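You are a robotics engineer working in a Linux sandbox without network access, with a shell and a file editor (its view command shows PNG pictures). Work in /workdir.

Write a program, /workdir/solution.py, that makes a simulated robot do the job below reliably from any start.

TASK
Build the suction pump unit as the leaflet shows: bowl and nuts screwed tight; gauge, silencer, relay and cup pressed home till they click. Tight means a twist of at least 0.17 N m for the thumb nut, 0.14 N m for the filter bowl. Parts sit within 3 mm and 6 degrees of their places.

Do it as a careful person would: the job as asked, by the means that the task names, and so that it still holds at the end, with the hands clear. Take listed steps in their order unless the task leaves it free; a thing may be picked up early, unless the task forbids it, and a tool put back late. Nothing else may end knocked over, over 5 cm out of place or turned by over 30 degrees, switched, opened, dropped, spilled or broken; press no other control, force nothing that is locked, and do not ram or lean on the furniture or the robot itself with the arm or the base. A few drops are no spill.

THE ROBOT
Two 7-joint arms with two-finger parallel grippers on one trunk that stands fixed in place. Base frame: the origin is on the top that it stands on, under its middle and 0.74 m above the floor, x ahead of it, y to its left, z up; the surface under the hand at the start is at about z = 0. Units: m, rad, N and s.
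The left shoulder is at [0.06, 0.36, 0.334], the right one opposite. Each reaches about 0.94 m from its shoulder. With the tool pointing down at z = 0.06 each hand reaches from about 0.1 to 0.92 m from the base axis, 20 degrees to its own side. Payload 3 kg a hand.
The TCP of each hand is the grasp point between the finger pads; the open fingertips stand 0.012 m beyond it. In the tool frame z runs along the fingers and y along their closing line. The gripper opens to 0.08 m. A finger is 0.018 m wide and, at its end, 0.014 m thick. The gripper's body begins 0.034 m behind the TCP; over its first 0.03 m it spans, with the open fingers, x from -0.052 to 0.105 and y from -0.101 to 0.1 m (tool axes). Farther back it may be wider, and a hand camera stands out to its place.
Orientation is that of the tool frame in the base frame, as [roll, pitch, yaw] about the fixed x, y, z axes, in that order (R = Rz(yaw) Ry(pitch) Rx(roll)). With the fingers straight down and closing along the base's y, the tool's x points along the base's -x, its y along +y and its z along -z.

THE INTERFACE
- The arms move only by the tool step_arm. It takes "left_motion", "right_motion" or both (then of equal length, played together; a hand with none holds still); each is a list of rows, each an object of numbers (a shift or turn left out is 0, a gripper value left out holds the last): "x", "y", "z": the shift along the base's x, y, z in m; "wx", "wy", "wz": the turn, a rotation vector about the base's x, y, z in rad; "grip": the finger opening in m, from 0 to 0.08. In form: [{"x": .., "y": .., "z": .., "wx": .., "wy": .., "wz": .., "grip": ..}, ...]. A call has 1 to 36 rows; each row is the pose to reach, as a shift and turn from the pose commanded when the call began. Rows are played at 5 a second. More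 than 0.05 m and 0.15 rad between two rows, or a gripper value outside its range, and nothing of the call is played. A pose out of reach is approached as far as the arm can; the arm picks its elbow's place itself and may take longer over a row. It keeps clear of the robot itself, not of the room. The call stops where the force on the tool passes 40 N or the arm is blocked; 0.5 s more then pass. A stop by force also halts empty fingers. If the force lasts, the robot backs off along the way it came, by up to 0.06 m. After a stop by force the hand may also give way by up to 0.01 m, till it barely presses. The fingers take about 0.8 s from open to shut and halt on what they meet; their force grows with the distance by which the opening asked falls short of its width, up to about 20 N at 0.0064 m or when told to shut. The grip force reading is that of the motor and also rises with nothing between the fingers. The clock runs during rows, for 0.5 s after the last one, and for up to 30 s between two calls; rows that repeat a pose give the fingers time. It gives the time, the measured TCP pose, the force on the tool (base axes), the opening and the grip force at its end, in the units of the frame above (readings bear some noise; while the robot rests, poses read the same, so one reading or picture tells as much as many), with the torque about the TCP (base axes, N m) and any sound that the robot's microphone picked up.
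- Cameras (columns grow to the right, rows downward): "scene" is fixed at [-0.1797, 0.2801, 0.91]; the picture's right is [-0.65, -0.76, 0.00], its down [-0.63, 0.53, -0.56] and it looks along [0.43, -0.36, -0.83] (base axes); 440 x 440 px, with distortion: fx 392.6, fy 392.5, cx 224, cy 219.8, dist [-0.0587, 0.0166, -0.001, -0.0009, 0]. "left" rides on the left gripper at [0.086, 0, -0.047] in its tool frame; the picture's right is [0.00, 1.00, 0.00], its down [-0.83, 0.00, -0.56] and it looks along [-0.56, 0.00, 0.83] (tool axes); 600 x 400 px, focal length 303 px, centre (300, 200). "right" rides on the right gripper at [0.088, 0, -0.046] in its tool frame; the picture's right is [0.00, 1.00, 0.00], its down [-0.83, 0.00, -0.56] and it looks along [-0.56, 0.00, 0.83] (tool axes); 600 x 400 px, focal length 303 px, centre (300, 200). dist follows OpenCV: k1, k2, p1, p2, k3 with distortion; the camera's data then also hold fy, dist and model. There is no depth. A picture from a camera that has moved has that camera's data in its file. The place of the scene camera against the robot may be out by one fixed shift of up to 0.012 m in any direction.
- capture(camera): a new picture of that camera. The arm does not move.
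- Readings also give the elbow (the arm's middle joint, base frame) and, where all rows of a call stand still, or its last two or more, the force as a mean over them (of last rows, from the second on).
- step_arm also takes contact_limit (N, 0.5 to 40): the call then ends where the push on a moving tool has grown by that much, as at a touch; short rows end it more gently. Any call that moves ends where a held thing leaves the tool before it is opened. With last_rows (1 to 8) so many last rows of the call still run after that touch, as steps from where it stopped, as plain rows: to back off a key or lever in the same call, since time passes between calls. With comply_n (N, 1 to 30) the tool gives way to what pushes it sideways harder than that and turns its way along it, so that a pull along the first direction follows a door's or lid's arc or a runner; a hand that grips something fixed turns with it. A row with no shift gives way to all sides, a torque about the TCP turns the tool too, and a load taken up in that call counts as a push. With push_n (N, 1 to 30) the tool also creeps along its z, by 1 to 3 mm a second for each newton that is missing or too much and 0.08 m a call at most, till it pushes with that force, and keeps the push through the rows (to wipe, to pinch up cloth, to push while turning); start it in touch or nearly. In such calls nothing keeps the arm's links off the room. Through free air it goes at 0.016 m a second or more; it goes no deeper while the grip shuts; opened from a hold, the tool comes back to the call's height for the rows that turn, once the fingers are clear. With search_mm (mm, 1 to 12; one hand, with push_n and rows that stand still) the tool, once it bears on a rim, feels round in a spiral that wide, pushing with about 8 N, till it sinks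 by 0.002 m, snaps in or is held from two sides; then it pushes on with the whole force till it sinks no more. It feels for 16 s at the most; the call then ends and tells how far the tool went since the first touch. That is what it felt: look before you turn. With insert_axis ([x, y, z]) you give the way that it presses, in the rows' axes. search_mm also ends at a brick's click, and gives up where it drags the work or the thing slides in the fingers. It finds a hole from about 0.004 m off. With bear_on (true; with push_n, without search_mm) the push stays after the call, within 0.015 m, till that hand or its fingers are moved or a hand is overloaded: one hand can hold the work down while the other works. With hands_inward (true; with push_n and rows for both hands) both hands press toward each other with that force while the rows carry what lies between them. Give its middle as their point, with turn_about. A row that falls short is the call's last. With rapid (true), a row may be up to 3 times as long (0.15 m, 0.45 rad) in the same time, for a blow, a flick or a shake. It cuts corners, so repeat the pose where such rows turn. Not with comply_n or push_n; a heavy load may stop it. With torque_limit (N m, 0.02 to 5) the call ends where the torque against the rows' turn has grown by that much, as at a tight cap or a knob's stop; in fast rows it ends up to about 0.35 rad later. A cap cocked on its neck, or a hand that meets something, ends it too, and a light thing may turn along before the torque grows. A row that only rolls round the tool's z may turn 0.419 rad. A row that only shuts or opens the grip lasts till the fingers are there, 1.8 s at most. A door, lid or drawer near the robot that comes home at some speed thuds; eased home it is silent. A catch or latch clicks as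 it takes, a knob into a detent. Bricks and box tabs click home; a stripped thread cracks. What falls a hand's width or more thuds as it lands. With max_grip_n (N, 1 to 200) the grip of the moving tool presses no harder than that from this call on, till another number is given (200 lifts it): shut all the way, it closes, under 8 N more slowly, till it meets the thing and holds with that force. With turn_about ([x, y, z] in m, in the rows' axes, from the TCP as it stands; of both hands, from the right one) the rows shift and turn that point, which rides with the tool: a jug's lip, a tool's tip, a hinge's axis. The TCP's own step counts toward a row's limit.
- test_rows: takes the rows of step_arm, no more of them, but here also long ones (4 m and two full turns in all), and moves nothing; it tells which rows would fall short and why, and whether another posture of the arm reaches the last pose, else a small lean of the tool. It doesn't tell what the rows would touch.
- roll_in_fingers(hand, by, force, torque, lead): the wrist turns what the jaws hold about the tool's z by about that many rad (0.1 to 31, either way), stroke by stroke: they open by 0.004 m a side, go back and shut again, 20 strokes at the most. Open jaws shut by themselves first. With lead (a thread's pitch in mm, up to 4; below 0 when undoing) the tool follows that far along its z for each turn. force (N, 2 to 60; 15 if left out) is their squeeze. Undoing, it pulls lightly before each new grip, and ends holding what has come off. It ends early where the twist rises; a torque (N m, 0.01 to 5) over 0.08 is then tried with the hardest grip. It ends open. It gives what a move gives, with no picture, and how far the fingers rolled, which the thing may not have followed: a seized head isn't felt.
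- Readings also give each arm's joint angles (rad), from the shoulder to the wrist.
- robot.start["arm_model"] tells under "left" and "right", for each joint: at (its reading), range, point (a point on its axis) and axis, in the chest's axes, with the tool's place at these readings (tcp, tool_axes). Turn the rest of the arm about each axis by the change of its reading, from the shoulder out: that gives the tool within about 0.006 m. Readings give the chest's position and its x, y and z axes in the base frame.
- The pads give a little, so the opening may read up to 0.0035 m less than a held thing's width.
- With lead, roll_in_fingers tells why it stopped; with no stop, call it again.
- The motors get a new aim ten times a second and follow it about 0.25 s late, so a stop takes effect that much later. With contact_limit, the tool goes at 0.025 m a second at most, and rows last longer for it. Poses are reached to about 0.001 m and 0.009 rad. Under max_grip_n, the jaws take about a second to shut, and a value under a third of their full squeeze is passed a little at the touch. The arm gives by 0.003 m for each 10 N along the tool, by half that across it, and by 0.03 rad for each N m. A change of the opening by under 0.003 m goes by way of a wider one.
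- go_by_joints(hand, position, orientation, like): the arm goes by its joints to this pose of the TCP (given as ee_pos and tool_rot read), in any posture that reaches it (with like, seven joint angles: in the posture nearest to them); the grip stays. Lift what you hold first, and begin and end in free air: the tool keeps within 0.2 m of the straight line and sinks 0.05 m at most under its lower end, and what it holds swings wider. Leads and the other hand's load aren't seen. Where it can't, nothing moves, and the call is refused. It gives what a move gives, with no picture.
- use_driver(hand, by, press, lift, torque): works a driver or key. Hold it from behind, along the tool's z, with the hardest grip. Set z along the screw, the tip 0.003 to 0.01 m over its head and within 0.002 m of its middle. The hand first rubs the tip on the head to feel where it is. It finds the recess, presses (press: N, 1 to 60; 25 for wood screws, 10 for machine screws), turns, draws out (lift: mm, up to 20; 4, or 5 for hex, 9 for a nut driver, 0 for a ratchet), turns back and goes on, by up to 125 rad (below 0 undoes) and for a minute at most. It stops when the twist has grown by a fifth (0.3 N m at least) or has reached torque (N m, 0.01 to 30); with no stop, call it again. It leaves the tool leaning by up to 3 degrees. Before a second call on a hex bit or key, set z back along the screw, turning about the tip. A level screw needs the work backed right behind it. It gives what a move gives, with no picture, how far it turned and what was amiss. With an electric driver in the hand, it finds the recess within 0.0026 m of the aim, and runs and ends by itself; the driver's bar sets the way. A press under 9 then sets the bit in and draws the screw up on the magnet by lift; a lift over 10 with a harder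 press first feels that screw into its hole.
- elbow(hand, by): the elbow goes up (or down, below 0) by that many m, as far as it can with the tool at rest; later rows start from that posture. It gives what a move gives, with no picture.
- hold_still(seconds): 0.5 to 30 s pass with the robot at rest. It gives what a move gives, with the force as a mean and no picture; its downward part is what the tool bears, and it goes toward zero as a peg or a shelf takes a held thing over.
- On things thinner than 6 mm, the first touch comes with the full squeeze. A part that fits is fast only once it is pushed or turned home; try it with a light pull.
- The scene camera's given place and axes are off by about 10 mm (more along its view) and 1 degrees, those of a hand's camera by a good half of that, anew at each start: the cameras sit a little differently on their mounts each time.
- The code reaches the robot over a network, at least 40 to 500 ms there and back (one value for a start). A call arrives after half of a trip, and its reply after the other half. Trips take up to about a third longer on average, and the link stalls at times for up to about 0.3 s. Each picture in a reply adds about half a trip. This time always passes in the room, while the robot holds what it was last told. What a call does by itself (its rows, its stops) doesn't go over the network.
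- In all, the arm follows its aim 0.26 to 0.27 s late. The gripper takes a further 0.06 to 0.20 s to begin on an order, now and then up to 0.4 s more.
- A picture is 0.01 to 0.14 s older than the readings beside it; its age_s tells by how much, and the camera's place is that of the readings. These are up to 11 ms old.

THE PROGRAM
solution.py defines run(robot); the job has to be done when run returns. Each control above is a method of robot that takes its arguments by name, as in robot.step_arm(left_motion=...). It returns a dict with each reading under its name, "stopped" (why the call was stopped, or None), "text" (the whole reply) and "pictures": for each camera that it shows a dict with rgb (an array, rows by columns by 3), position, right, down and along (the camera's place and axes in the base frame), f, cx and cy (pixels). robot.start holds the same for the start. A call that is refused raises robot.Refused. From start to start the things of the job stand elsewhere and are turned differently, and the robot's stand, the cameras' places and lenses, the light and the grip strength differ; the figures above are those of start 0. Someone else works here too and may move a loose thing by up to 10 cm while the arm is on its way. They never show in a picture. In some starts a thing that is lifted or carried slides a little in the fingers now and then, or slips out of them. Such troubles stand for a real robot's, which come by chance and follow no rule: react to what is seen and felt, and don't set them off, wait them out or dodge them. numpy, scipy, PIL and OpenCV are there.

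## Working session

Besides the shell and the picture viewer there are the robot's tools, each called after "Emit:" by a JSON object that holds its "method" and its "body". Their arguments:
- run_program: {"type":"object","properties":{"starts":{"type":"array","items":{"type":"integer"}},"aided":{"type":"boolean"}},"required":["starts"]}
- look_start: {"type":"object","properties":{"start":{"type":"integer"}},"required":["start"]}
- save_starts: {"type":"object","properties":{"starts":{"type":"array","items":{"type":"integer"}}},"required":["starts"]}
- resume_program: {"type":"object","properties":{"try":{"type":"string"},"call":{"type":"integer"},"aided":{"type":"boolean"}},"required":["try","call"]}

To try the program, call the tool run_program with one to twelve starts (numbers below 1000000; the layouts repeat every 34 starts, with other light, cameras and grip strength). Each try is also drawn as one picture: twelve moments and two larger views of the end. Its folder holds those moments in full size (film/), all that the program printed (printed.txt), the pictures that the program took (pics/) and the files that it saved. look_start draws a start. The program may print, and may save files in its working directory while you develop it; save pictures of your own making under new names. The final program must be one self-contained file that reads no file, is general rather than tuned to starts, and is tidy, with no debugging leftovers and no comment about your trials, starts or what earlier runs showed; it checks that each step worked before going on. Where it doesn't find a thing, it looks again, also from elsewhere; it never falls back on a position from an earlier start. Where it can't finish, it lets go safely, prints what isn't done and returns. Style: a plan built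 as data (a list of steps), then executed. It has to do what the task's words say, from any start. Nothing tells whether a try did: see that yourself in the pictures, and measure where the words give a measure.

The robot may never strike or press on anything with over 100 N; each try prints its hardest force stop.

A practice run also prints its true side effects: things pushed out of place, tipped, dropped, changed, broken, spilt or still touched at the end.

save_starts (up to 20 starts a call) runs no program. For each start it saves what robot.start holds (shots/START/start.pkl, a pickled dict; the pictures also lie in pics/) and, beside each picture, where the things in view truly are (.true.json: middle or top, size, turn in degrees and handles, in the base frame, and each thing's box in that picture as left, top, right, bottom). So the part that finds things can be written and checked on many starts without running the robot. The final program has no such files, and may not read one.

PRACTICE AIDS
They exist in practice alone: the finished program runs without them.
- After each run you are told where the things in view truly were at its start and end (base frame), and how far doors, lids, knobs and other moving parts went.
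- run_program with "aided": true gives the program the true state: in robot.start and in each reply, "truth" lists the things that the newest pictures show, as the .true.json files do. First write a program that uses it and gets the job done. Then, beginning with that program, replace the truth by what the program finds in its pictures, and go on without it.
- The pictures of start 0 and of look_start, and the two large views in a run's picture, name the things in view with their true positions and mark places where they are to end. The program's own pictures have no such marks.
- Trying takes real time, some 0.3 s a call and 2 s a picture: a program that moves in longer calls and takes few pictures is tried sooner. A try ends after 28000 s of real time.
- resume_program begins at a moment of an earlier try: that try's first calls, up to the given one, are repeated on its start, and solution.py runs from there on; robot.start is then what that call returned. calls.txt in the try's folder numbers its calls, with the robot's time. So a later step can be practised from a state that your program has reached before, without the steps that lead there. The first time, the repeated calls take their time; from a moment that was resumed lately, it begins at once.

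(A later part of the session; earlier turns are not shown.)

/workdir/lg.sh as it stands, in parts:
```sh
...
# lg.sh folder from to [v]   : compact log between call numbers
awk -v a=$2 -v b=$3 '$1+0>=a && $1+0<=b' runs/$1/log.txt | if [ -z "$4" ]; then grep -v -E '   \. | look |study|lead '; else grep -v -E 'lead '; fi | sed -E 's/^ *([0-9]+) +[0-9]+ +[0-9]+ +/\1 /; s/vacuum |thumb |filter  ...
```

```bash
cd /workdir && for s in 104 111 115 117 119 125 95 72 78; do echo "== $s"; grep -E 'TRIAL|PRESS|SEATED|SCREW|STROKE|TIGHTEN|GAVE UP|Error|TIME LIMIT' keep/024_start$s/log.txt | sed -E 's/^ *([0-9]+) +[0-9]+ +[0-9]+ +/\1 /; s/vacuum |thumb |filter |bronze |suction |rubber |clamp |valve //g' | cut -c1-190 | head -60; done | head -230
```

```text
== 104
81 TRIAL silencer depth 12.6 r0.0 touch 4.2 [-0.6 -0.0] > push3 8s -3.9 [0.3 -0.2] F[ 5. -2.  5.]  > end -3.9 OK click
82 SEATED <silencer [361 -173 37] t0 y-44 err[0.1 -0.2 0.1]> {'name': 'silencer', 'centre': [0.361, -0.173, 0.037], 'size': [0.016, 0.016, 0.044], 'yaw': -29.0, 'tilt': 0, 'foot_top_z': [0.0
128 TRIAL gauge depth 12.8 r0.0 touch 4.2 [-0.6 -0.2] > push3 7s -3.0 [-0.3 0.3] F[6. 3. 3.]  > end -3.0 OK click
129 SEATED <gauge [275 -77 38] t0 y-59 err[0.3 -0.0 -0.1]> {'name': 'gauge', 'centre': [0.275, -0.077, 0.038], 'size': [0.042, 0.042, 0.041], 'yaw': 119.0, 'tilt': 0, 'foot_top_z': [0.017, 0
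169 TRIAL cup depth 6.0 r0.0 touch -1.6 [-0.5 -1.2] OK 
170 PRESS cup 6 z 34.4 
171 PRESS cup 10 z 33.2 click
172 SEATED <cup [274 -25 47] t0 y-134 err[-0.7 -0.9 0.2]> {'name': 'cup', 'centre': [0.275, -0.024, 0.047], 'size': [0.026, 0.025, 0.028], 'yaw': -1.0, 'tilt': 0, 'foot_top_z': [0.033, 0.061
203 TRIAL relay depth 7.2 r0.0 touch 6.9 [-0.1 -0.3] > preload 7s 7.9 [-1.5 0.4] F[3. 1. 1.]  > end 2.3 OK click
204 SEATED <relay [361 -218 35] t0 y-179 err[0.0 -0.0 0.1]> {'name': 'relay', 'centre': [0.361, -0.218, 0.035], 'size': [0.026, 0.026, 0.032], 'yaw': 91.0, 'tilt': 0, 'foot_top_z': [0.019, 0
241 TRIAL pad depth 8.5 r0.0 touch -0.2 [-0.6 -0.8] OK 
242 SEATED <pad [359 -72 24] t0 y91 err[-0.2 0.1 -0.7]> {'name': 'pad', 'centre': [0.359, -0.072, 0.025], 'size': [0.04, 0.04, 0.012], 'yaw': -89.0, 'tilt': 0, 'foot_top_z': [0.018, 0.031]}
269 TRIAL pump depth 6.5 r0.0 touch 0.5 [-0.7 0.4] OK 
270 SEATED <pump [359 -71 51] t0 y91 err[-0.2 0.3 -0.2]> {'name': 'pump', 'centre': [0.359, -0.071, 0.051], 'size': [0.04, 0.04, 0.06], 'yaw': 1.0, 'tilt': 0, 'foot_top_z': [0.021, 0.081]}
304 TRIAL plate depth 34.7 r2.2 touch 21.8 [-0.4 2.8] > push3l 5s 19.6 [0.5 1.4] F[ 0. -0. -1.]  (right hand): the force on the tool changed by as mu > end 3.7 FAIL 
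310 TRIAL plate depth 34.7 r2.0 touch 20.9 [1.2 1.2] > search8 10s 0.4 [-0.8 -1.0] F[1. 1. 0.] (right hand): it sank and bears again, or is held fro > end 0.4 OK 
316 TRIAL plate depth 34.7 r0.0 touch 2.8 [1.4 0.2] > push3 8s 0.7 [-0.9 -0.5] F[ 0. -1.  1.]  > end 0.3 OK 
317 SEATED <plate [359 -72 45] t1 y91 err[0.5 0.4 -0.9]> {'name': 'plate', 'centre': [0.358, -0.072, 0.046], 'size': [0.124, 0.046, 0.005], 'yaw': -89.0, 'tilt': 1, 'foot_top_z': [0.043, 0.0
352 TRIAL nut depth 9.9 r1.7 touch 10.6 [-1.5 -1.5] > search8 4s -0.1 [-0.2 -0.1] F[ 0. -1.  1.] (right hand): it sank and bears again, or is held fro > end -0.1 OK 
356 TRIAL nut depth 9.9 r1.4 touch -0.1 [-0.4 -0.0] OK 
362 TRIAL nut depth 9.9 r1.9 touch 10.4 [2.1 0.3] > push3l 1s 10.3 [2.4 1.0] F[ 0. -0.  1.] (right hand): the force on the tool changed by as muc > end 10.3 FAIL 
368 TRIAL nut depth 9.9 r2.1 touch 10.4 [0.8 2.3] > push3 7s 7.3 [0.1 0.5] F[ 4. -5.  0.]  > end -0.1 OK 
374 TRIAL nut depth 9.9 r1.9 touch 10.3 [1.8 2.1] > push3c 8s 10.1 [-0.1 2.5] F[-0.  2.  3.]  > end 10.1 FAIL 
378 TRIAL nut depth 9.9 r1.7 touch 0.9 [-0.7 -0.6] OK 
384 TRIAL nut depth 9.9 r1.5 touch 9.3 [0.1 -0.3] > search8 7s -0.3 [-0.1 -0.1] F[0. 0. 1.] (right hand): it sank and bears again, or is held fro > end -0.3 OK 
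388 TRIAL nut depth 9.9 r1.6 touch -0.3 [0.1 -0.1] OK 
394 TRIAL nut depth 9.9 r1.1 touch 9.3 [0.5 0.7] > push3l 4s -0.3 [0.0 -0.1] F[-0. -1. -1.]  (right hand): the force on the tool changed by as mu > end -0.3 OK 
415 GAVE UP nut the chassis is not where it was
461 GAVE UP element the chassis is not where it was
511 GAVE UP bowl the chassis is not where it was
== 111
108 TRIAL silencer depth 12.6 r0.0 touch -2.6 [0.3 0.2] OK 
109 PRESS silencer 6 z 15.2 click
110 SEATED <silencer [350 -215 37] t0 y-42 err[0.4 0.1 0.2]> {'name': 'silencer', 'centre': [0.35, -0.215, 0.037], 'size': [0.016, 0.016, 0.044], 'yaw': 93.0, 'tilt': 0, 'foot_top_z': [0.015
142 TRIAL gauge depth 12.8 r0.0 touch 11.6 [-0.3 -0.3] > push3c 8s -2.6 [0.2 -0.5] F[4. 0. 1.]  > end -2.6 OK click
143 SEATED <gauge [262 -122 38] t0 y-42 err[0.8 -0.5 0.4]> {'name': 'gauge', 'centre': [0.261, -0.122, 0.038], 'size': [0.042, 0.042, 0.041], 'yaw': -110.0, 'tilt': 0, 'foot_top_z': [0.017, 
178 TRIAL cup depth 6.0 r0.0 touch 7.1 [0.2 -0.2] > search8 3s -1.5 [-0.0 0.4] F[-1.  1.  0.] (left hand): it sank and bears again, or is held from > end -1.5 OK 
179 PRESS cup 6 z 34.5 
180 PRESS cup 10 z 34.5 
181 PRESS cup 15 z 33.4 click
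182 SEATED <cup [258 -68 47] t0 y-72 err[-0.6 0.8 0.4]> {'name': 'cup', 'centre': [0.259, -0.069, 0.047], 'size': [0.026, 0.025, 0.028], 'yaw': 129.0, 'tilt': 0, 'foot_top_z': [0.033, 0.061]
212 TRIAL relay depth 7.2 r0.0 touch 2.1 [0.0 0.4] OK click
213 SEATED <relay [353 -260 35] t0 y-177 err[0.6 -0.7 -0.1]> {'name': 'relay', 'centre': [0.352, -0.259, 0.035], 'size': [0.026, 0.026, 0.032], 'yaw': -177.0, 'tilt': 0, 'foot_top_z': [0.019
245 TRIAL pad depth 8.5 r0.0 touch -0.9 [-1.0 -0.1] OK 
246 SEATED <pad [344 -113 24] t0 y93 err[0.2 1.0 -0.4]> {'name': 'pad', 'centre': [0.344, -0.114, 0.024], 'size': [0.04, 0.04, 0.012], 'yaw': -177.0, 'tilt': 1, 'foot_top_z': [0.018, 0.03]}
282 TRIAL pump depth 6.5 r0.0 touch 6.0 [-0.0 -0.4] > push3c 8s 0.6 [-1.0 0.4] F[ 3.  0. -0.]  > end 0.5 OK 
283 SEATED <pump [344 -112 51] t0 y-177 err[-0.1 -0.4 -0.3]> {'name': 'pump', 'centre': [0.344, -0.112, 0.051], 'size': [0.04, 0.04, 0.06], 'yaw': -88.0, 'tilt': 0, 'foot_top_z': [0.021, 0.0
312 TRIAL plate depth 34.7 r2.1 touch 21.9 [-1.9 -2.8] > search4 6s 2.2 [-1.4 -0.8] F[ 0.  0. -0.] (left hand): it sank and bears again, or is held from > end 2.1 OK 
318 TRIAL plate depth 34.7 r2.0 touch 22.1 [0.4 -1.6] > push3 8s 6.4 [-1.5 -1.3] F[1. 2. 0.]  > end 4.5 FAIL 
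324 TRIAL plate depth 34.7 r0.0 touch 20.5 [0.9 0.3] > preload 7s 20.7 [-1.5 -0.6] F[ 2.  0. -0.]  > end 3.6 FAIL 
328 TRIAL plate depth 34.7 r0.0 touch 0.7 [0.9 -0.1] OK 
329 SEATED <plate [346 -113 46] t0 y-87 err[0.1 0.0 -0.5]> {'name': 'plate', 'centre': [0.346, -0.113, 0.046], 'size': [0.124, 0.046, 0.005], 'yaw': -87.0, 'tilt': 1, 'foot_top_z': [0.043, 0
363 TRIAL nut depth 9.9 r1.6 touch 10.6 [1.7 0.0] > push3 8s 0.3 [-0.4 0.2] F[0. 4. 4.]  > end 0.3 OK 
381 GAVE UP nut the chassis is not where it was
432 GAVE UP element the chassis is not where it was
479 GAVE UP bowl the chassis is not where it was
== 115
73 GAVE UP silencer the right arm found no way
== 117
101 TRIAL silencer depth 12.6 r0.0 touch -3.4 [0.1 -0.7] OK 
102 PRESS silencer 6 z 15.3 click
103 SEATED <silencer [352 -623 37] t0 y-45 err[0.3 -0.6 0.3]> {'name': 'silencer', 'centre': [0.352, -0.622, 0.037], 'size': [0.016, 0.016, 0.044], 'yaw': 0.0, 'tilt': 0, 'foot_top_z': [0.01
141 TRIAL gauge depth 12.8 r0.0 touch -3.0 [-0.7 -0.6] OK click
142 SEATED <gauge [267 -525 38] t0 y-45 err[-0.6 -0.4 -0.0]> {'name': 'gauge', 'centre': [0.268, -0.525, 0.038], 'size': [0.042, 0.042, 0.041], 'yaw': 179.0, 'tilt': 0, 'foot_top_z': [0.017,
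183 TRIAL cup depth 6.0 r0.0 touch -1.7 [-0.2 -0.1] OK 
184 PRESS cup 6 z 34.3 
185 PRESS cup 10 z 33.2 click
186 SEATED <cup [268 -472 47] t0 y-90 err[-0.4 0.4 0.2]> {'name': 'cup', 'centre': [0.268, -0.472, 0.047], 'size': [0.026, 0.025, 0.028], 'yaw': -87.0, 'tilt': 1, 'foot_top_z': [0.033, 0.061
223 TRIAL relay depth 7.2 r0.0 touch 3.3 [0.2 -0.3] > push3 8s 2.3 [-0.5 0.1] F[5. 1. 4.]  > end 2.3 OK click
224 SEATED <relay [352 -667 35] t0 y-0 err[-0.4 -0.1 0.1]> {'name': 'relay', 'centre': [0.352, -0.667, 0.035], 'size': [0.026, 0.026, 0.032], 'yaw': -180.0, 'tilt': 0, 'foot_top_z': [0.019, 
285 TRIAL pad depth 8.5 r0.0 touch 8.2 [0.3 -1.2] > search8 17s 6.5 [0.8 0.1] F[-5.  4.  4.]  > end 6.6 FAIL 
291 TRIAL pad depth 8.5 r0.0 touch 7.7 [0.7 -0.1] > push3c 8s 7.4 [0.1 0.3] F[3. 1. 2.]  > end 7.3 FAIL 
297 TRIAL pad depth 8.5 r0.0 touch 7.7 [0.4 0.2] > preload 7s 7.3 [-0.4 0.9] F[ 9. -0.  4.]  > end 7.4 FAIL 
303 TRIAL pad depth 8.5 r0.0 touch 7.9 [0.3 -0.3] > push3 8s 7.3 [-0.4 0.4] F[5. 1. 3.]  > end 7.2 FAIL 
309 TRIAL pad depth 8.5 r0.0 touch 7.9 [1.3 -0.5] > search8 10s 4.2 [0.8 0.2] F[-1.  1.  3.] (right hand): it sank and bears again, or is held fro > end 4.3 FAIL 
315 TRIAL pad depth 8.5 r0.0 touch 6.8 [0.4 -0.7] > push3c 8s 5.3 [0.5 -0.2] F[6. 1. 4.]  > end 5.2 FAIL 
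321 TRIAL pad depth 8.5 r0.0 touch 6.1 [0.8 -0.2] > preload 7s 5.4 [0.8 -0.2] F[-3. -1.  1.]  (right hand): the force on the tool changed by as mu > end 5.6 FAIL 
327 TRIAL pad depth 8.5 r0.0 touch 5.9 [0.6 -0.3] > push3 8s 5.5 [0.0 0.6] F[ 9. -1.  3.]  > end 5.3 FAIL 
368 TRIAL pad depth 8.5 r0.0 touch 10.3 [1.1 -0.6] > push3c 8s 4.6 [0.7 -0.2] F[5. 6. 2.]  > end 0.9 OK 
369 SEATED <pad [353 -521 25] t0 y-90 err[-0.1 -0.5 -0.6]> {'name': 'pad', 'centre': [0.353, -0.52, 0.026], 'size': [0.04, 0.04, 0.012], 'yaw': -90.0, 'tilt': 1, 'foot_top_z': [0.019, 0.032]
400 TRIAL pump depth 6.5 r0.0 touch 11.8 [0.2 0.4] > push3c 8s 11.3 [-3.2 1.0] F[-1.  3.  3.]  > end 11.8 FAIL 
406 TRIAL pump depth 6.5 r0.0 touch 11.4 [0.7 0.5] > search8 17s 7.9 [-0.0 -0.5] F[0. 2. 4.]  > end 7.5 FAIL 
412 TRIAL pump depth 6.5 r0.0 touch 8.5 [1.2 0.6] > preload 8s 8.1 [-0.7 1.7] F[3. 4. 1.]  > end 6.6 FAIL 
418 TRIAL pump depth 6.5 r0.0 touch 7.0 [0.0 -0.7] > push3 8s 7.9 [-1.2 -0.2] F[5. 2. 0.]  > end 7.0 FAIL 
424 TRIAL pump depth 6.5 r0.0 touch 7.0 [-0.3 -0.5] > push3c 8s 6.9 [-0.8 0.0] F[4. 2. 2.]  > end 7.1 FAIL 
430 TRIAL pump depth 6.5 r0.0 touch 6.9 [-0.1 0.2] > search8 8s 7.4 [-5.9 2.0] F[2. 1. 1.] (right hand): it sank and bears again, or is held fro > end 7.3 FAIL 
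436 TRIAL pump depth 6.5 r0.0 touch 8.6 [0.1 0.3] > preload 6s 7.9 [-2.0 0.1] F[-0.  2.  2.]  (right hand): the force on the tool changed by as mu > end 7.9 FAIL 
442 TRIAL pump depth 6.5 r0.0 touch 8.4 [0.7 0.1] > push3 8s 8.1 [-2.1 0.7] F[2. 2. 3.]  > end 8.0 FAIL 
468 GAVE UP pump the pump slipped out of the fingers
507 TRIAL plate depth 34.7 r2.2 touch 20.0 [-1.7 -1.4] > push3c 8s 5.0 [-1.7 -0.5] F[5. 2. 2.]  > end 3.3 FAIL 
513 TRIAL plate depth 34.7 r2.2 touch 20.4 [-1.7 1.2] > push3 8s 2.4 [-1.7 0.9] F[ 5. -1.  0.]  > end 0.2 OK 
517 TRIAL plate depth 34.7 r0.0 touch 0.2 [-0.6 -1.0] OK 
518 SEATED <plate [352 -521 45] t0 y-90 err[-0.5 -0.9 -0.0]> {'name': 'plate', 'centre': [0.352, -0.52, 0.045], 'size': [0.124, 0.046, 0.005], 'yaw': -90.0, 'tilt': 0, 'foot_top_z': [0.043, 
553 TRIAL nut depth 9.9 r1.3 touch 10.1 [-0.6 -0.8] > push3c 8s 0.3 [-0.3 0.4] F[4. 6. 2.]  > end 0.3 OK 
578 GAVE UP nut the chassis is not where it was
635 GAVE UP element the chassis is not where it was
== 119
82 TRIAL silencer depth 12.6 r0.0 touch -2.4 [-0.4 0.0] OK 
83 PRESS silencer 6 z 15.0 click
84 SEATED <silencer [352 -222 37] t0 y15 err[0.0 0.0 0.0]> {'name': 'silencer', 'centre': [0.352, -0.222, 0.037], 'size': [0.016, 0.016, 0.044], 'yaw': -102.0, 'tilt': 0, 'foot_top_z': [0.01
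126 TRIAL gauge depth 12.8 r0.0 touch -2.1 [0.1 0.6] OK click
127 SEATED <gauge [268 -124 39] t0 y-45 err[-0.0 0.5 0.8]> {'name': 'gauge', 'centre': [0.268, -0.125, 0.038], 'size': [0.042, 0.042, 0.041], 'yaw': -21.0, 'tilt': 0, 'foot_top_z': [0.017, 0
190 TRIAL cup depth 6.0 r0.0 touch -1.7 [0.1 -0.3] OK 
191 PRESS cup 6 z 34.2 
192 PRESS cup 10 z 33.0 click
193 SEATED <cup [268 -72 47] t0 y45 err[-0.3 -0.1 0.0]> {'name': 'cup', 'centre': [0.268, -0.072, 0.047], 'size': [0.026, 0.025, 0.028], 'yaw': -129.0, 'tilt': 0, 'foot_top_z': [0.033, 0.061
227 TRIAL relay depth 7.2 r0.0 touch 10.2 [0.0 -1.5] > search8 3s 3.3 [-0.2 0.3] F[ 1. -0.  0.] (left hand): it sank and bears again, or is held from > end 3.3 OK click
228 SEATED <relay [352 -267 36] t0 y-180 err[-0.2 -0.2 1.1]> {'name': 'relay', 'centre': [0.352, -0.267, 0.035], 'size': [0.026, 0.026, 0.032], 'yaw': 0.0, 'tilt': 0, 'foot_top_z': [0.019, 0
261 TRIAL pad depth 8.5 r0.0 touch 3.0 [1.0 -0.1] > search8 20s -9.6 [-1.3 0.8] F[ -2. -12.  10.]  > end -9.3 OK 
262 SEATED <pad [351 -119 15] t1 y91 err[-0.3 0.6 0.2]> {'name': 'pad', 'centre': [0.351, -0.12, 0.015], 'size': [0.04, 0.04, 0.012], 'yaw': 91.0, 'tilt': 1, 'foot_top_z': [0.009, 0.022]}
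298 TRIAL pump depth 6.5 r0.0 touch 2.3 [0.1 -0.4] OK 
299 SEATED <pump [352 -120 53] t0 y91 err[0.1 -0.3 1.6]> {'name': 'pump', 'centre': [0.352, -0.12, 0.051], 'size': [0.04, 0.04, 0.06], 'yaw': 90.0, 'tilt': 1, 'foot_top_z': [0.021, 0.082]}
333 TRIAL plate depth 34.7 r2.1 touch 21.8 [0.6 1.9] > push3c 8s 9.8 [-2.5 1.5] F[ 3.  1. -1.]  > end 1.9 OK 
337 TRIAL plate depth 34.7 r2.7 touch 1.9 [-2.1 -0.7] OK 
343 TRIAL plate depth 34.7 r0.0 touch 4.8 [0.2 -0.8] > search8 8s 0.1 [0.1 -0.6] F[-0.  0. -0.] (right hand): it sank and bears again, or is held fro > end 0.1 OK 
344 SEATED <plate [352 -121 45] t0 y91 err[0.0 0.3 -0.1]> {'name': 'plate', 'centre': [0.352, -0.121, 0.045], 'size': [0.124, 0.046, 0.005], 'yaw': -90.0, 'tilt': 0, 'foot_top_z': [0.043, 0.
376 TRIAL nut depth 9.9 r2.1 touch 10.5 [3.0 0.7] > push3c 8s 10.4 [1.2 1.2] F[ 1. -0.  2.]  > end 10.4 FAIL 
382 TRIAL nut depth 9.9 r1.5 touch 5.5 [-0.4 -1.0] > search4 12s 0.0 [-2.9 1.7] F[ 0.  1. -0.] (left hand): it sank and bears again, or is held from > end 0.0 OK 
399 GAVE UP nut the chassis is not where it was
452 GAVE UP element the chassis is not where it was
499 GAVE UP bowl the chassis is not where it was
== 125
89 TRIAL silencer depth 12.6 r0.0 touch 11.7 [0.5 -0.4] > push3c 7s -2.9 [-0.5 1.2] F[ 2. 16.  6.]  > end -2.9 OK click
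90 SEATED <silencer [352 -421 38] t0 y-75 err[-0.1 0.5 1.1]> {'name': 'silencer', 'centre': [0.352, -0.421, 0.037], 'size': [0.016, 0.016, 0.044], 'yaw': 0.0, 'tilt': 0, 'foot_top_z': [0.015
154 TRIAL gauge depth 12.8 r0.0 touch -1.6 [-0.2 0.1] OK 
155 PRESS gauge 6 z 17.8 click
156 SEATED <gauge [268 -324 38] t0 y-120 err[-0.3 -0.2 0.2]> {'name': 'gauge', 'centre': [0.268, -0.324, 0.038], 'size': [0.042, 0.042, 0.041], 'yaw': 60.0, 'tilt': 0, 'foot_top_z': [0.017, 
197 TRIAL cup depth 6.0 r0.0 touch -0.6 [-0.8 0.4] OK 
198 PRESS cup 6 z 35.4 
199 PRESS cup 10 z 34.3 click
200 SEATED <cup [267 -271 48] t0 y-45 err[0.4 -0.4 1.3]> {'name': 'cup', 'centre': [0.267, -0.271, 0.047], 'size': [0.026, 0.025, 0.028], 'yaw': 98.0, 'tilt': 0, 'foot_top_z': [0.033, 0.061]
254 TRIAL relay depth 7.2 r0.0 touch 3.1 [0.4 0.4] > push3 7s 2.0 [-0.2 0.5] F[5. 2. 2.]  > end 2.0 OK click
255 SEATED <relay [352 -467 35] t0 y-90 err[0.2 -0.6 -0.2]> {'name': 'relay', 'centre': [0.352, -0.466, 0.035], 'size': [0.026, 0.026, 0.032], 'yaw': -90.0, 'tilt': 0, 'foot_top_z': [0.019, 
284 TRIAL pad depth 8.5 r0.0 touch -0.6 [0.3 0.0] OK 
285 SEATED <pad [353 -320 24] t0 y90 err[-0.4 -0.7 -0.1]> {'name': 'pad', 'centre': [0.353, -0.319, 0.024], 'size': [0.04, 0.04, 0.012], 'yaw': -90.0, 'tilt': 0, 'foot_top_z': [0.018, 0.03]}
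320 TRIAL pump depth 6.5 r0.0 touch 0.5 [-0.2 0.1] OK 
321 SEATED <pump [352 -320 51] t0 y-90 err[0.3 0.3 -0.2]> {'name': 'pump', 'centre': [0.352, -0.32, 0.051], 'size': [0.04, 0.04, 0.06], 'yaw': 90.0, 'tilt': 0, 'foot_top_z': [0.021, 0.081]}
357 TRIAL plate depth 34.7 r2.2 touch 22.1 [0.9 -1.8] > search8 6s 0.9 [0.2 -0.2] F[-0. -1. -0.] (left hand): it sank and bears again, or is held from > end 0.9 OK 
363 TRIAL plate depth 34.7 r2.3 touch 22.2 [1.8 0.4] > push3c 7s 1.3 [-1.7 1.7] F[ 1. -0. -0.]  > end 1.1 OK 
369 TRIAL plate depth 34.7 r0.0 touch 4.0 [0.6 -0.6] > push3 7s 0.9 [-1.8 0.5] F[0. 1. 3.]  > end 0.8 OK 
370 SEATED <plate [351 -320 46] t1 y-90 err[-0.5 0.2 0.6]> {'name': 'plate', 'centre': [0.351, -0.32, 0.045], 'size': [0.124, 0.046, 0.005], 'yaw': -90.0, 'tilt': 0, 'foot_top_z': [0.043, 0.
405 TRIAL nut depth 9.9 r1.3 touch 1.4 [-0.6 0.9] OK 
411 TRIAL nut depth 9.9 r1.2 touch 11.7 [1.1 -0.1] > push3 7s 4.5 [-1.1 -1.0] F[ 2. -3.  0.]  > end 1.8 OK 
417 TRIAL nut depth 9.9 r2.1 touch 11.7 [0.5 0.8] > push3c 7s 5.9 [-1.3 0.0] F[ 2. -0. -1.]  > end 1.5 OK 
423 TRIAL nut depth 9.9 r1.7 touch 3.8 [-1.4 0.0] > push3l 2s 1.7 [-1.1 -0.1] F[1. 0. 0.] (left hand): the force on the tool changed by as much > end 1.7 OK 
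429 TRIAL nut depth 9.9 r1.4 touch 11.1 [0.7 -1.5] > preload 6s 8.6 [-0.8 -0.8] F[ 0.  1. -0.]  (left hand): the force on the tool changed by as muc > end 4.2 FAIL 
435 TRIAL nut depth 9.9 r1.5 touch 10.9 [-0.3 -2.3] > search4 4s 1.7 [-1.2 -0.2] F[ 0. -1.  0.] (left hand): it sank and bears again, or is held from > end 1.7 OK 
441 TRIAL nut depth 9.9 r1.9 touch 4.3 [-1.4 0.0] > search8 5s 0.8 [-1.3 0.4] F[1. 0. 0.] (left hand): it sank and bears again, or is held from > end 0.8 OK 
447 TRIAL nut depth 9.9 r1.8 touch 11.2 [2.1 0.4] > push3 7s 11.1 [-0.1 1.8] F[1. 2. 3.]  > end 0.6 OK 
468 GAVE UP nut the chassis is not where it was
505 TRIAL element depth 15.5 r2.1 touch 15.8 [1.4 -1.2] > push3 7s 8.3 [-0.1 -0.6] F[1. 2. 0.]  > end 1.4 OK 
509 TRIAL element depth 15.5 r2.1 touch 1.6 [-0.5 -1.7] OK 
513 TRIAL element depth 15.5 r2.1 touch 1.6 [-0.3 -2.4] OK 
519 TRIAL element depth 15.5 r2.8 touch 16.7 [2.8 0.7] > preload 4s 16.6 [2.7 0.9] F[ 0. -0.  3.]  (right hand): the force on the tool changed by as mu > end 16.7 FAIL 
525 TRIAL element depth 15.5 r0.0 touch 15.8 [0.1 -0.5] > preload 5s 14.2 [0.4 -1.1] F[-3. -4. -0.]  (right hand): the force on the tool changed by as mu > end 13.7 FAIL 
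531 TRIAL element depth 15.5 r0.0 touch 14.5 [0.3 -1.0] > push3c 7s 1.6 [-0.9 -2.0] F[7. 4. 2.]  > end 1.8 OK 
532 SEATED <element [267 -395 49] t0 y90 err[-0.1 -1.0 1.3]> {'name': 'element', 'centre': [0.267, -0.394, 0.048], 'size': [0.019, 0.019, 0.03], 'yaw': -99.0, 'tilt': 0, 'foot_top_z': [0.033
564 TRIAL bowl depth 31.2 r2.3 touch 1.3 [-1.5 2.3] OK 
568 TRIAL bowl depth 31.2 r2.2 touch 1.4 [1.8 2.1] OK 
572 TRIAL bowl depth 31.2 r0.0 touch 1.0 [0.1 -0.6] OK 
573 SEATED <bowl [268 -393 56] t0 y15 err[0.8 -0.1 1.1]> {'name': 'bowl', 'centre': [0.267, -0.393, 0.055], 'size': [0.036, 0.035, 0.048], 'yaw': 132.0, 'tilt': 0, 'foot_top_z': [0.031, 0.07
586 SCREW left 2.5
589 GAVE UP bowl  "solution.py", line 2059, in persist
KeyError: 'grip'
== 95
80 TRIAL pad depth 18.5 r0.0 touch 5.1 [-0.0 -0.8] > preload 7s 5.2 [-1.1 -0.1] F[ 6.  1. -4.]  > end 4.1 FAIL 
86 TRIAL pad depth 18.5 r0.0 touch 18.7 [0.4 1.0] > search8 5s 1.1 [-1.0 0.5] F[-1.  0.  0.] (right hand): the force on the tool passed its limit  > end 1.1 OK 
87 SEATED <pad [349 -121 16] t0 y86 err[0.3 -0.6 0.6]> {'name': 'pad', 'centre': [0.349, -0.12, 0.015], 'size': [0.04, 0.04, 0.012], 'yaw': 176.0, 'tilt': 0, 'foot_top_z': [0.009, 0.021]}
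121 TRIAL pump depth 6.5 r0.0 touch 0.8 [-0.5 1.2] OK 
122 SEATED <pump [349 -120 51] t0 y85 err[0.2 0.0 0.0]> {'name': 'pump', 'centre': [0.349, -0.12, 0.051], 'size': [0.04, 0.04, 0.06], 'yaw': -5.0, 'tilt': 0, 'foot_top_z': [0.021, 0.081]}
156 TRIAL plate depth 34.7 r2.9 touch 35.0 [2.6 -1.4] > search4 7s 21.9 [4.1 -0.3] F[-1.  1.  0.] (right hand): it sank and bears again, or is held fro > end 22.0 FAIL 
162 TRIAL plate depth 34.7 r2.2 touch 21.7 [1.7 -0.9] > push3l 6s 1.4 [0.8 -1.1] F[-0.  1. -1.]  (right hand): the force on the tool changed by as mu > end 0.9 OK 
166 TRIAL plate depth 34.7 r0.0 touch 0.8 [0.9 0.7] OK 
167 SEATED <plate [351 -121 46] t0 y85 err[-0.4 0.5 -0.4]> {'name': 'plate', 'centre': [0.351, -0.121, 0.046], 'size': [0.124, 0.046, 0.005], 'yaw': -95.0, 'tilt': 0, 'foot_top_z': [0.043, 0
199 TRIAL nut depth 9.9 r2.0 touch 10.6 [3.0 -0.9] > search4 4s 0.3 [-0.2 0.2] F[-1. -0.  0.] (left hand): it sank and bears again, or is held from > end 0.3 OK 
203 TRIAL nut depth 9.9 r1.2 touch 0.2 [-1.1 1.0] OK 
221 GAVE UP nut the chassis is not where it was
294 GAVE UP element the chassis is not where it was
348 GAVE UP bowl the chassis is not where it was
398 GAVE UP silencer the chassis is not where it was
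442 GAVE UP gauge the chassis is not where it was
505 GAVE UP cup the chassis is not where it was
569 GAVE UP relay the chassis is not where it was
== 72
83 TRIAL pad depth 18.5 r0.0 touch 0.3 [0.9 0.2] OK 
84 SEATED <pad [357 -70 15] t0 y83 err[0.4 0.1 -0.2]> {'name': 'pad', 'centre': [0.357, -0.07, 0.015], 'size': [0.04, 0.04, 0.012], 'yaw': 173.0, 'tilt': 0, 'foot_top_z': [0.009, 0.021]}
120 TRIAL pump depth 6.5 r0.0 touch 0.6 [-0.8 0.0] OK 
121 SEATED <pump [356 -70 51] t0 y-97 err[-0.3 -1.1 -0.1]> {'name': 'pump', 'centre': [0.356, -0.069, 0.051], 'size': [0.04, 0.04, 0.06], 'yaw': -97.0, 'tilt': 0, 'foot_top_z': [0.021, 0.081
155 TRIAL plate depth 34.7 r2.0 touch 34.7 [1.2 -1.8] > preload 4s 34.3 [-0.1 -2.2] F[ 0. -1.  1.]  (right hand): the force on the tool changed by as mu > end 34.0 FAIL 
161 TRIAL plate depth 34.7 r2.8 touch 21.5 [2.4 0.1] > push3c 7s 6.7 [-1.0 0.3] F[ 3. -1.  0.]  > end 3.5 FAIL 
167 TRIAL plate depth 34.7 r0.0 touch 3.4 [-1.0 -0.5] > push3 7s 0.5 [-0.9 0.2] F[8. 2. 1.]  > end 0.5 OK 
168 SEATED <plate [356 -70 45] t0 y83 err[0.5 0.7 0.3]> {'name': 'plate', 'centre': [0.355, -0.071, 0.045], 'size': [0.124, 0.046, 0.005], 'yaw': -97.0, 'tilt': 0, 'foot_top_z': [0.043, 0.04
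200 TRIAL nut depth 9.9 r1.2 touch 10.7 [-1.2 0.0] > push3 7s 0.2 [0.5 0.1] F[ 8. -1.  2.]  > end 0.2 OK 
221 GAVE UP nut the chassis is not where it was
264 GAVE UP element the chassis is not where it was
313 GAVE UP bowl the chassis is not where it was
387 GAVE UP silencer the chassis is not where it was
432 GAVE UP gauge the chassis is not where it was
480 GAVE UP cup the chassis is not where it was
531 GAVE UP relay the chassis is not where it was
== 78
119 TRIAL silencer depth 12.6 r0.0 touch 2.4 [0.5 -0.9] OK 
120 PRESS silencer 6 z 16.8 
121 PRESS silencer 10 z 15.9 click
122 SEATED <silencer [352 -222 38] t0 y-75 err[-0.0 -0.0 0.9]> {'name': 'silencer', 'centre': [0.352, -0.222, 0.037], 'size': [0.016, 0.016, 0.044], 'yaw': 178.0, 'tilt': 0, 'foot_top_z': [0
187 GAVE UP gauge the left arm found no way
221 TRIAL cup depth 6.0 r0.0 touch 7.4 [-0.3 0.1] > preload 7s 8.0 [-2.2 -0.3] F[1. 1. 2.]  > end 8.0 FAIL 
226 TRIAL cup depth 6.0 r0.0 touch 6.3 [0.5 -0.1] > search8 2s -2.8 [0.8 -0.9] F[-1.  0. -1.] (right hand): it sank and bears again, or is held fro > end -2.8 OK click
227 SEATED <cup [269 -73 47] t0 y45 err[0.7 -0.6 0.2]> {'name': 'cup', 'centre': [0.268, -0.072, 0.047], 'size': [0.026, 0.025, 0.028], 'yaw': -43.0, 'tilt': 2, 'foot_top_z': [0.033, 0.062]}
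258 TRIAL relay depth 7.2 r0.0 touch 3.4 [-0.7 0.3] OK click
259 SEATED <relay [352 -267 36] t0 y-180 err[-0.4 0.3 1.2]> {'name': 'relay', 'centre': [0.352, -0.267, 0.035], 'size': [0.026, 0.026, 0.032], 'yaw': -90.0, 'tilt': 0, 'foot_top_z': [0.019, 
290 TRIAL pad depth 18.5 r0.0 touch 8.3 [-0.4 -1.0] > search8 18s -0.0 [-0.0 2.3] F[-7. -2.  9.]  > end 0.2 OK 
291 SEATED <pad [352 -118 15] t0 y-89 err[-0.1 0.4 -0.3]> {'name': 'pad', 'centre': [0.352, -0.118, 0.015], 'size': [0.04, 0.04, 0.012], 'yaw': 91.0, 'tilt': 0, 'foot_top_z': [0.009, 0.021]}
342 GAVE UP pump the chassis is not where it was
393 GAVE UP plate the chassis is not where it was
436 GAVE UP nut the chassis is not where it was
489 GAVE UP element the chassis is not where it was
543 GAVE UP bowl the chassis is not where it was
```

```bash
cd /workdir && cat src/a_geometry.py src/b_shapes.py
```

```text
"""Builds the suction pump unit with two arms.

The hand cameras find the work by fitting shape models to the edges and colours in their pictures.
Every move is checked against a model of the room, and every step of PLAN is checked before the next.
Lengths are in metres, except in the shape tables, which are in millimetres.
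"""
from collections import Counter
from contextlib import suppress
from dataclasses import dataclass, field
from functools import cache, cached_property, lru_cache, partial
from itertools import product
from operator import attrgetter, itemgetter

import cv2
import numpy as np
from scipy.spatial import cKDTree
from scipy.spatial.transform import Rotation

MM = 0.001
QUARTER = np.pi / 2
UP = np.array([0.0, 0.0, 1.0])
DOWN = np.diag([-1.0, 1.0, -1.0])
inv = np.linalg.inv
first = itemgetter(0)


class Trouble(Exception):
    """Something that was tried did not work."""


# ---------------------------------------------------------------- poses

def norm(v):
    return np.sqrt(np.einsum('...i,...i', v, v))


def unit(v):
    v = np.asarray(v, float)
    return v / np.maximum(norm(v), 1e-12)[..., None]


def turn(axis, angle):
    """Rotation about the x, y or z axis (0, 1, 2), for one angle or an array of angles."""
    angle = np.asarray(angle, float)
    i, j = (axis + 1) % 3, (axis + 2) % 3
    m = np.zeros(angle.shape + (3, 3))
    m[..., axis, axis] = 1
    m[..., i, i] = m[..., j, j] = np.cos(angle)
    m[..., j, i] = np.sin(angle)
    m[..., i, j] = -m[..., j, i]
    return m


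def frame(rot=np.eye(3), pos=(0, 0, 0)):
    """Homogeneous poses from rotations and positions."""
    rot, pos = np.asarray(rot, float), np.asarray(pos, float)
    m = np.zeros(np.broadcast_shapes(rot.shape[:-2], pos.shape[:-1]) + (4, 4))
    m[..., :3, :3], m[..., :3, 3], m[..., 3, 3] = rot, pos, 1
    return m


def shift(*pos):
    return frame(pos=pos[0] if len(pos) == 1 else pos)


def spin(angle):
    return frame(turn(2, angle))


def apply(pose, points):
    """Points carried by one pose, or by each of an array of poses."""
    origin = pose[..., None, :3, 3] if pose.ndim > 2 else pose[:3, 3]
    return np.asarray(points) @ np.swapaxes(pose[..., :3, :3], -1, -2) + origin


def rotvec(rot):
    return Rotation.from_matrix(rot).as_rotvec()


def rotmat(vec):
    return Rotation.from_rotvec(vec).as_matrix()


def euler(pose):
    """Roll, pitch and yaw about the fixed axes."""
    yaw = np.arctan2(pose[1, 0], pose[0, 0])
    rest = turn(2, -yaw) @ pose[:3, :3]
    return [float(np.arctan2(-rest[1, 2], rest[1, 1])), float(np.arctan2(-rest[2, 0], rest[0, 0])), float(yaw)]


def angle_between(a, b):
    return np.arccos(np.clip((unit(a) * unit(b)).sum(-1), -1, 1))


def about(point, rot):
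    """A rotation, or an array of them, about a point."""
    return frame(rot, point) @ shift(-np.asarray(point))


def lattice(*axes):
    return np.array(list(product(*axes)), float)


def ticks(reach, step):
    return np.arange(-round(reach / step), round(reach / step) + 1) * step


def swing(a, b):
    """The shortest rotation that takes direction a to direction b."""
    axis = np.cross(a, b)
    if norm(axis) < 1e-9:
        axis = np.cross(a, [0.6, 0.8, 0.0])
    return rotmat(unit(axis) * angle_between(a, b))


def between(a, b, t):
    """Poses at the fractions t of the straight way from pose a to pose b."""
    t = np.asarray(t, float)[:, None]
    rot = rotmat(t * rotvec(b[:3, :3] @ a[:3, :3].T)) @ a[:3, :3]
    return frame(rot, a[:3, 3] + t * (b[:3, 3] - a[:3, 3]))


def spread(weights, count):
    """Evenly spaced marks along pieces of these lengths: each mark's piece and its fraction of that piece."""
    ends = np.cumsum(weights)
    marks = (np.arange(count) + 0.5) * ends[-1] / count
    which = np.searchsorted(ends, marks)
    return which, (1 - (ends[which] - marks) / weights[which])[:, None]


# ---------------------------------------------------------------- shapes

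@dataclass
class Solid:
    """A convex piece between a lower and an upper ring of corners.

    Smooth sides show as edges only in outline. Its lower and upper rim are each 'sharp', 'soft' like that, or 'joined'.
    """
    lower: np.ndarray
    upper: np.ndarray
    paint: str
    smooth: bool = False
    rims: str = 'sharp sharp'


def rod(radius, z0, z1, paint='grey', at=(0, 0), flare=None, sides=None, phase=0.0, rims='sharp sharp'):
    """An upright cylinder, a cone that flares to another radius, or a prism with so many sides."""
    n = sides or int(np.clip(2 * round(0.8 * radius), 12, 28))
    t = phase + 2 * np.pi * np.arange(n) / n
    ring = np.c_[np.cos(t), np.sin(t)] * (1 if sides else 1 + (np.pi / n) ** 2 / 3)
    lower = np.c_[ring * radius + at, np.full(n, z0)]
    upper = np.c_[ring * (flare or radius) + at, np.full(n, z1)]
    return Solid(lower * MM, upper * MM, paint, not sides, rims)


def slab(x0, x1, y0, y1, z0, z1, paint='grey'):
    ring = np.array([[x0, y0], [x1, y0], [x1, y1], [x0, y1]], float)
    return Solid(np.c_[ring, np.full(4, z0)] * MM, np.c_[ring, np.full(4, z1)] * MM, paint)


def block(width, depth, z0, z1, paint, at=(0, 0)):
    return slab(at[0] - width / 2, at[0] + width / 2, at[1] - depth / 2, at[1] + depth / 2, z0, z1, paint)


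def mouth(radius, z, at=(0, 0), paint='hole'):
    """The opening of a hole, drawn as a thin disc on the face."""
    return rod(radius, z - 0.03, z + 0.03, paint, at)


class Shape:
    """A rigid body made of convex solids, with its edges, its faces and points on its surface."""

    def __init__(self, *solids, spacing=0.004):
        self.solids = solids
        self.planes, self.bounds = [], []
        edges, skin, normals, paints = [], [], [], []
        for k, s in enumerate(solids):
            n = len(s.lower)
            low, high = np.roll(s.lower, -1, 0), np.roll(s.upper, -1, 0)
            sides = unit(np.cross(low - s.lower, s.upper - s.lower))
            ends = unit([np.cross(s.lower[2] - s.lower[0], s.lower[1] - s.lower[0]),
                         np.cross(s.upper[1] - s.upper[0], s.upper[2] - s.upper[0])])
            faces = np.vstack([sides, ends])
            anchors = np.vstack([s.lower, s.lower[0], s.upper[0]])
            self.planes.append(np.c_[faces, -(faces * anchors).sum(1)].astype(np.float32))
            corners = np.vstack([s.lower, s.upper])
            self.bounds.append((corners.mean(0), norm(corners - corners.mean(0)).max()))
            for i in range(n):
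                edges.append((s.lower[i], s.upper[i], sides[i - 1], sides[i], s.smooth, k))
                edges += [(tail[i], head[i], end, sides[i], rim == 'soft', k) for tail, head, end, rim in zip(
                    (s.lower, s.upper), (low, high), ends, s.rims.split()) if rim != 'joined']
                for *quad, normal in ((s.lower[i], low[i], s.upper[i], high[i], sides[i]),
                                      (s.lower[i], low[i], s.lower.mean(0), s.lower.mean(0), ends[0]),
                                      (s.upper[i], high[i], s.upper.mean(0), s.upper.mean(0), ends[1])):
                    points = self._patch(*quad, spacing)
                    skin.append(points)
                    normals += [normal] * len(points)
                    paints += [s.paint] * len(points)
        self.tail, self.head, self.face_a, self.face_b, self.smooth, self.owner = map(np.array, zip(*edges))
        skin = np.vstack(skin)
        outer = self.distance(skin) > -1e-5
        self.skin, self.normals, self.paints = skin[outer], np.array(normals)[outer], np.array(paints)[outer]
        self.corners = np.vstack([np.vstack([s.lower, s.upper]) for s in solids])
        rims = [a + np.linspace(0, 1, int(norm(b - a) / spacing) + 2)[1:-1, None] * (b - a)
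                for a, b in zip(self.tail, self.head)]
        cloud = np.vstack([self.corners, self.skin] + rims)
        self.cloud = cloud[np.unique(np.rint(cloud * 4 / spacing), axis=0, return_index=True)[1]]
        self.middle = (self.corners.min(0) + self.corners.max(0)) / 2
        self.radius = norm(self.corners - self.middle).max()

    @staticmethod
    def _patch(a, b, c, d, spacing):
        rows = max(1, round(norm(c + d - a - b) / 2 / spacing))
        points = []
        for v in (np.arange(rows) + 0.5) / rows:
            left, right = a + v * (c - a), b + v * (d - b)
            count = max(1, round(norm(right - left) / spacing))
            points.append(left + ((np.arange(count) + 0.5) / count)[:, None] * (right - left))
        return np.vstack(points)

    def centre_of(self, paint):
        """The middle of the faces of one paint, or of the whole surface if it has none."""
        return np.average(self.skin, 0, (self.paints == paint) + 1e-6)

    def edges_from(self, eye):
        """The edges that face an eye: sharp ones, and the outlines of round faces."""
        a, b = (((eye - self.tail) * face).sum(1) > 0 for face in (self.face_a, self.face_b))
        return np.flatnonzero(np.where(self.smooth, a != b, a | b))

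    def distance(self, points):
        """Distance of points from the body: below zero inside, never more than the true one outside."""
        flat = points.reshape(-1, 3).T.astype(np.float32)
        nearest = [(planes[:, :3] @ flat + planes[:, 3:]).max(0) for planes in self.planes]
        return np.min(nearest, 0).reshape(points.shape[:-1])

    def hides(self, eyes, points, slack=0.0004):
        """Whether the body lies between each point and its eye."""
        rays = eyes - points
        length = norm(rays)
        rays, points = (rays / length[:, None]).astype(np.float32), points.astype(np.float32)
        hidden = np.zeros(len(points), bool)
        for (centre, radius), planes in zip(self.bounds, self.planes):
            offset = centre - points
            miss = (offset * offset).sum(1) - np.maximum((offset * rays).sum(1), 0) ** 2
            near = np.flatnonzero((miss < radius ** 2) & ~hidden)
            if len(near):
                rate = planes[:, :3] @ rays[near].T
                cut = -(planes[:, :3] @ points[near].T + planes[:, 3:] + 2e-5) / np.where(rate == 0, 1e-9, rate)
                enter = np.where(rate < 0, cut, slack).max(0).clip(slack)
                hidden[near] = enter < np.minimum(np.where(rate >= 0, cut, 9).min(0), length[near])
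        return hidden


@dataclass(eq=False)
class Thing:
    """A shape at a pose."""
    name: str
    shape: Shape
    pose: np.ndarray = field(default_factory=frame)

    @property
    def centre(self):
        return apply(self.pose, self.shape.middle)

    @property
    def axis(self):
        return self.pose[:3, 2]

    @property
    def bottom(self):
        return apply(self.pose, self.shape.corners)[:, 2].min()

    def cloud(self):
        return apply(self.pose, self.shape.cloud)

    def distance(self, points):
        return self.shape.distance(apply(inv(self.pose), points))

    def hides(self, eyes, points):
        back = inv(self.pose)
        return self.shape.hides(apply(back, eyes), apply(back, points))

    def at(self, pose):
        return Thing(self.name, self.shape, pose)


# ---------------------------------------------------------------- the kit

def corner_guides(at, inner, thick, length, z0, z1):
    a, b, c = inner, inner + thick, inner + thick - length
    return [slab(*sorted((at[0] + sx * x0, at[0] + sx * b)), *sorted((at[1] + sy * y0, at[1] + sy * b)), z0, z1, 'dark')
            for sx, sy in product((-1, 1), (-1, 1)) for x0, y0 in ((a, c), (c, a))]


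NEST, STUD_A, STUD_B, VENT, SOCKET = (-50, 42), (-100, 42), (0, 42), (52, 42), (97.4, 42)
BARB, PORT, FILTER, VALVE = (-98, -42), (-45, -42), (24, -42), (92, -42)
HEX = np.pi / 6
CHASSIS = Shape(
    block(240, 150, 0, 8, 'slate'), slab(-115.7, 115.7, -64, -20, 8, 25.5, 'steel'),
    rod(8.9, 25.5, 33.3, 'blue', PORT), mouth(4.5, 33.3, PORT),
    rod(12.8, 25.5, 32.5, 'steel', FILTER), rod(3.4, 32.5, 48, 'brass', FILTER),
    block(29.6, 29.6, 25.5, 36.6, 'brass', VALVE), rod(4.4, 36.6, 65.7, 'steel', VALVE),
    rod(2.9, 65.7, 81.5, 'steel', VALVE),
    rod(8, 25.5, 33.2, 'brass', BARB, sides=6, phase=HEX), rod(2.9, 33.2, 42, 'brass', BARB),
    rod(9, 8, 27.3, 'brass', VENT, sides=6, phase=HEX), rod(7, 27.3, 31.6, 'blue', VENT), mouth(3.3, 31.6, VENT),
    *[s for at in (STUD_A, STUD_B) for s in (rod(5.8, 8, 45.9, 'brass', at, sides=6, phase=HEX),
                                             rod(2.9, 45.9, 63.3, 'steel', at))],
    *corner_guides(NEST, 21.3, 3.6, 12.7, 8, 27),
    block(35.3, 35.3, 8, 14, 'dark', SOCKET), *corner_guides(SOCKET, 14.7, 2.95, 13.3, 14, 24.2))
LARGE_BOARD = Shape(block(200, 250, 0, 8, 'wood'), *[block(8, 56, 8, 20, 'wood', (x, 85)) for x in (-31, 31)])
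LADEN_BOARD = Shape(*LARGE_BOARD.solids, block(123.8, 45.6, 20, 25, 'blue', (0, 85.7)))
SMALL_BOARD = Shape(block(149.6, 229.6, 0, 8, 'wood'), rod(2.5, 8, 16, 'wood', (40, -76)),
                    *[s for x, r in ((-38, 4.7), (40, 3.7)) for s in (rod(r + 6, 8, 28.3, 'wood', (x, 72)), mouth(r, 28.3, (x, 72)))])
PANEL = Shape(slab(0, 100, 0, 460, 0, 12, 'wood'), slab(1, 74, 17, 83, 12, 62, 'steel'), slab(1, 74, 107, 173, 12, 62, 'steel'),
              slab(1, 72, 195, 455, 12, 66, 'hole'), rod(19, 62, 78, 'dark', (50, 50)),
              rod(15.5, 62, 104, 'amber', (50, 140), rims='sharp soft'), spacing=0.008)


def on_leaflet(corners, paint, below=-0.1, above=0.1):
    """A patch of the leaflet's sloping face, from its corners across and up that face."""
    ring = np.array(corners, float)
    face = frame(turn(0, np.radians(57)), (0, -107, 0))
    return Solid(*[apply(face, np.c_[ring, np.full(len(ring), z)]) * MM for z in (below, above)], paint)


def printed(u0, u1, v0, v1, paint='any', *heights):
    return on_leaflet([(u0, v0), (u1, v0), (u1, v1), (u0, v1)], paint, *heights)


LEAFLET = Shape(printed(-250, 250, 0, 368, 'grey', -2, 0), printed(86, 212, 45, 92, 'hole'), printed(86, 212, 15, 44),
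                on_leaflet([(-98, 37), (19, 15), (37, 57), (-75, 80)], 'hole'),
                *[printed(-242, 242, v - 0.8, v + 0.8) for v in (8, 109, 211)],
                *[printed(u - 0.8, u + 0.8, *v) for u, *v in (
                    (-242, 8, 312), (-121, 8, 312), (0, 109, 312), (60.5, 8, 109), (121, 109, 312), (242, 8, 312))],
                spacing=0.008)
LEAFLET_STAND = Shape(Solid(slab(-254, 254, -109, 112, 0, 0).lower, slab(-254, 254, 92, 112, 0, 312).upper, 'grey'),
                      spacing=1)


@dataclass(eq=False)
class Kind:
    """A kind of part.

    marks: the paints that it is spotted by, each with the least and the greatest radius of its patch.
    holds: where the fingers may close on it, the best first: height, width and, if any, spin in degrees.
    tilts: the tilts of its axis that it may be found at, in degrees.
    sides: how many turns about its axis look alike; 0 if it is round.
    flips: whether its two ends are alike.
    perch: how far above the boards it is kept.
    """
    shape: Shape
    marks: dict
    holds: list
    tilts: tuple = (0, 25, 50, 70, 90, 110, 180)
    sides: int = 0
    flips: bool = False
    perch: float = 0


KINDS = {
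    'rubber pad': Kind(
        Shape(block(39.6, 39.6, 0, 12, 'red')), {'red': (5, 26)}, [(8.5, 39.6)], (0, 20, 45, 90), 4, True),
    'vacuum pump': Kind(
        Shape(block(39.8, 39.8, 0, 21.4, 'grey'), rod(13.9, 21.4, 54, 'steel', rims='sharp soft'),
              rod(11.8, 54, 56.6, 'dark', rims='sharp soft'), rod(3.4, 56.6, 59.5, 'dark', rims='sharp soft')),
        {'dark': (3, 15)}, [(43, 27.8), (43, 27.8, 30), (43, 27.8, 60), (10, 39.8)], (0, 15, 90, 110), 4),
    'clamp plate': Kind(
        Shape(block(123.8, 45.6, 0, 5, 'blue'),
              *[mouth(radius, z, (x, 0), 'any') for radius, x in ((15, 0), (4.1, 50), (4.1, -50)) for z in (0, 5)]),
        {'blue': (8, 26)}, [(2.5, 45.6)], (0,), 2, True, 16),
    'thumb nut': Kind(
        Shape(rod(6.6, 0, 4.2, 'brass'), rod(11.6, 4.2, 13, 'brass'), mouth(3.2, 0), mouth(3.2, 13), spacing=0.003),
        {'brass': (3.5, 16)}, [(10, 23.2)], (0, 20, 40, 65, 90, 120, 150, 180)),
    'valve coil': Kind(
        Shape(rod(13.9, 0, 30, 'dark'), mouth(5, 0), mouth(5, 30)),
        {'dark': (9, 22)}, [(19, 27.8), (25, 27.8), (6, 27.8)], (0, 20, 70, 90), flips=True),
    'filter element': Kind(
        Shape(rod(9.4, 0, 30, 'cream'), mouth(4.5, 0, paint='any'), mouth(4.5, 30, paint='any')),
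        {'white': (2, 12)}, [(19, 18.8), (25, 18.8), (6, 18.8)], (0, 20, 70, 90), flips=True),
    'filter bowl': Kind(
        Shape(rod(17.8, 0, 11, 'dark'), rod(17.5, 11, 44, 'glass', rims='sharp soft'),
              rod(17.5, 44, 47.6, 'glass', flare=14.4, rims='joined soft')),
        {'glass': (7, 22)}, [(34, 35), (22, 35), (9, 35.5)], (0, 15, 75, 90, 105, 180)),
    'vacuum gauge': Kind(
        Shape(rod(2.4, 0, 2, 'brass', flare=3.7, rims='soft joined'), rod(3.7, 2, 16.1, 'brass', rims='joined joined'),
              rod(7.5, 16.1, 24.4, 'brass', rims='soft joined'), rod(20.7, 24.4, 40.3, 'dark', rims='soft soft'),
              mouth(19.1, 40.9, paint='dial')),
        {'dark': (4, 24), 'white': (7, 22)}, [(33, 41.6), (5, 7.4)], (0, 20, 38, 55, 72, 90, 160, 180)),
    'bronze silencer': Kind(
        Shape(rod(1.3, 0, 2.1, 'brass', flare=2.8, rims='soft joined'), rod(2.8, 2.1, 16, 'brass', rims='joined sharp'),
              rod(7.8, 16, 40, 'bronze', rims='sharp soft'), rod(7.8, 40, 44, 'bronze', flare=4.9, rims='joined soft'), spacing=0.003),
        {'bronze': (4, 11)}, [(30, 15.6), (36, 15.6), (19, 15.6), (14, 15.6)], (0, 60, 75, 90, 105, 180)),
    'relay': Kind(
        Shape(block(25.4, 25.4, 0, 31.6, 'orange')),
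        {'orange': (7, 22)}, [(21, 25.4), (26, 25.4), (6, 25.4)], (0, 20, 45, 70, 90), 4, True),
    'suction cup': Kind(
        Shape(rod(7.4, 0, 12.7, 'sky', rims='sharp soft'), rod(7.4, 12.7, 17, 'sky', flare=11.9, rims='joined sharp'),
              rod(11.9, 17, 20.5, 'sky', flare=7.3, rims='joined sharp'), rod(7.3, 20.5, 28, 'sky', flare=13.5, rims='joined sharp'), spacing=0.003),
        {'sky': (4, 16)}, [(24, 27), (3, 14.8)], (0, 25, 55, 72, 90, 160, 180))}
```

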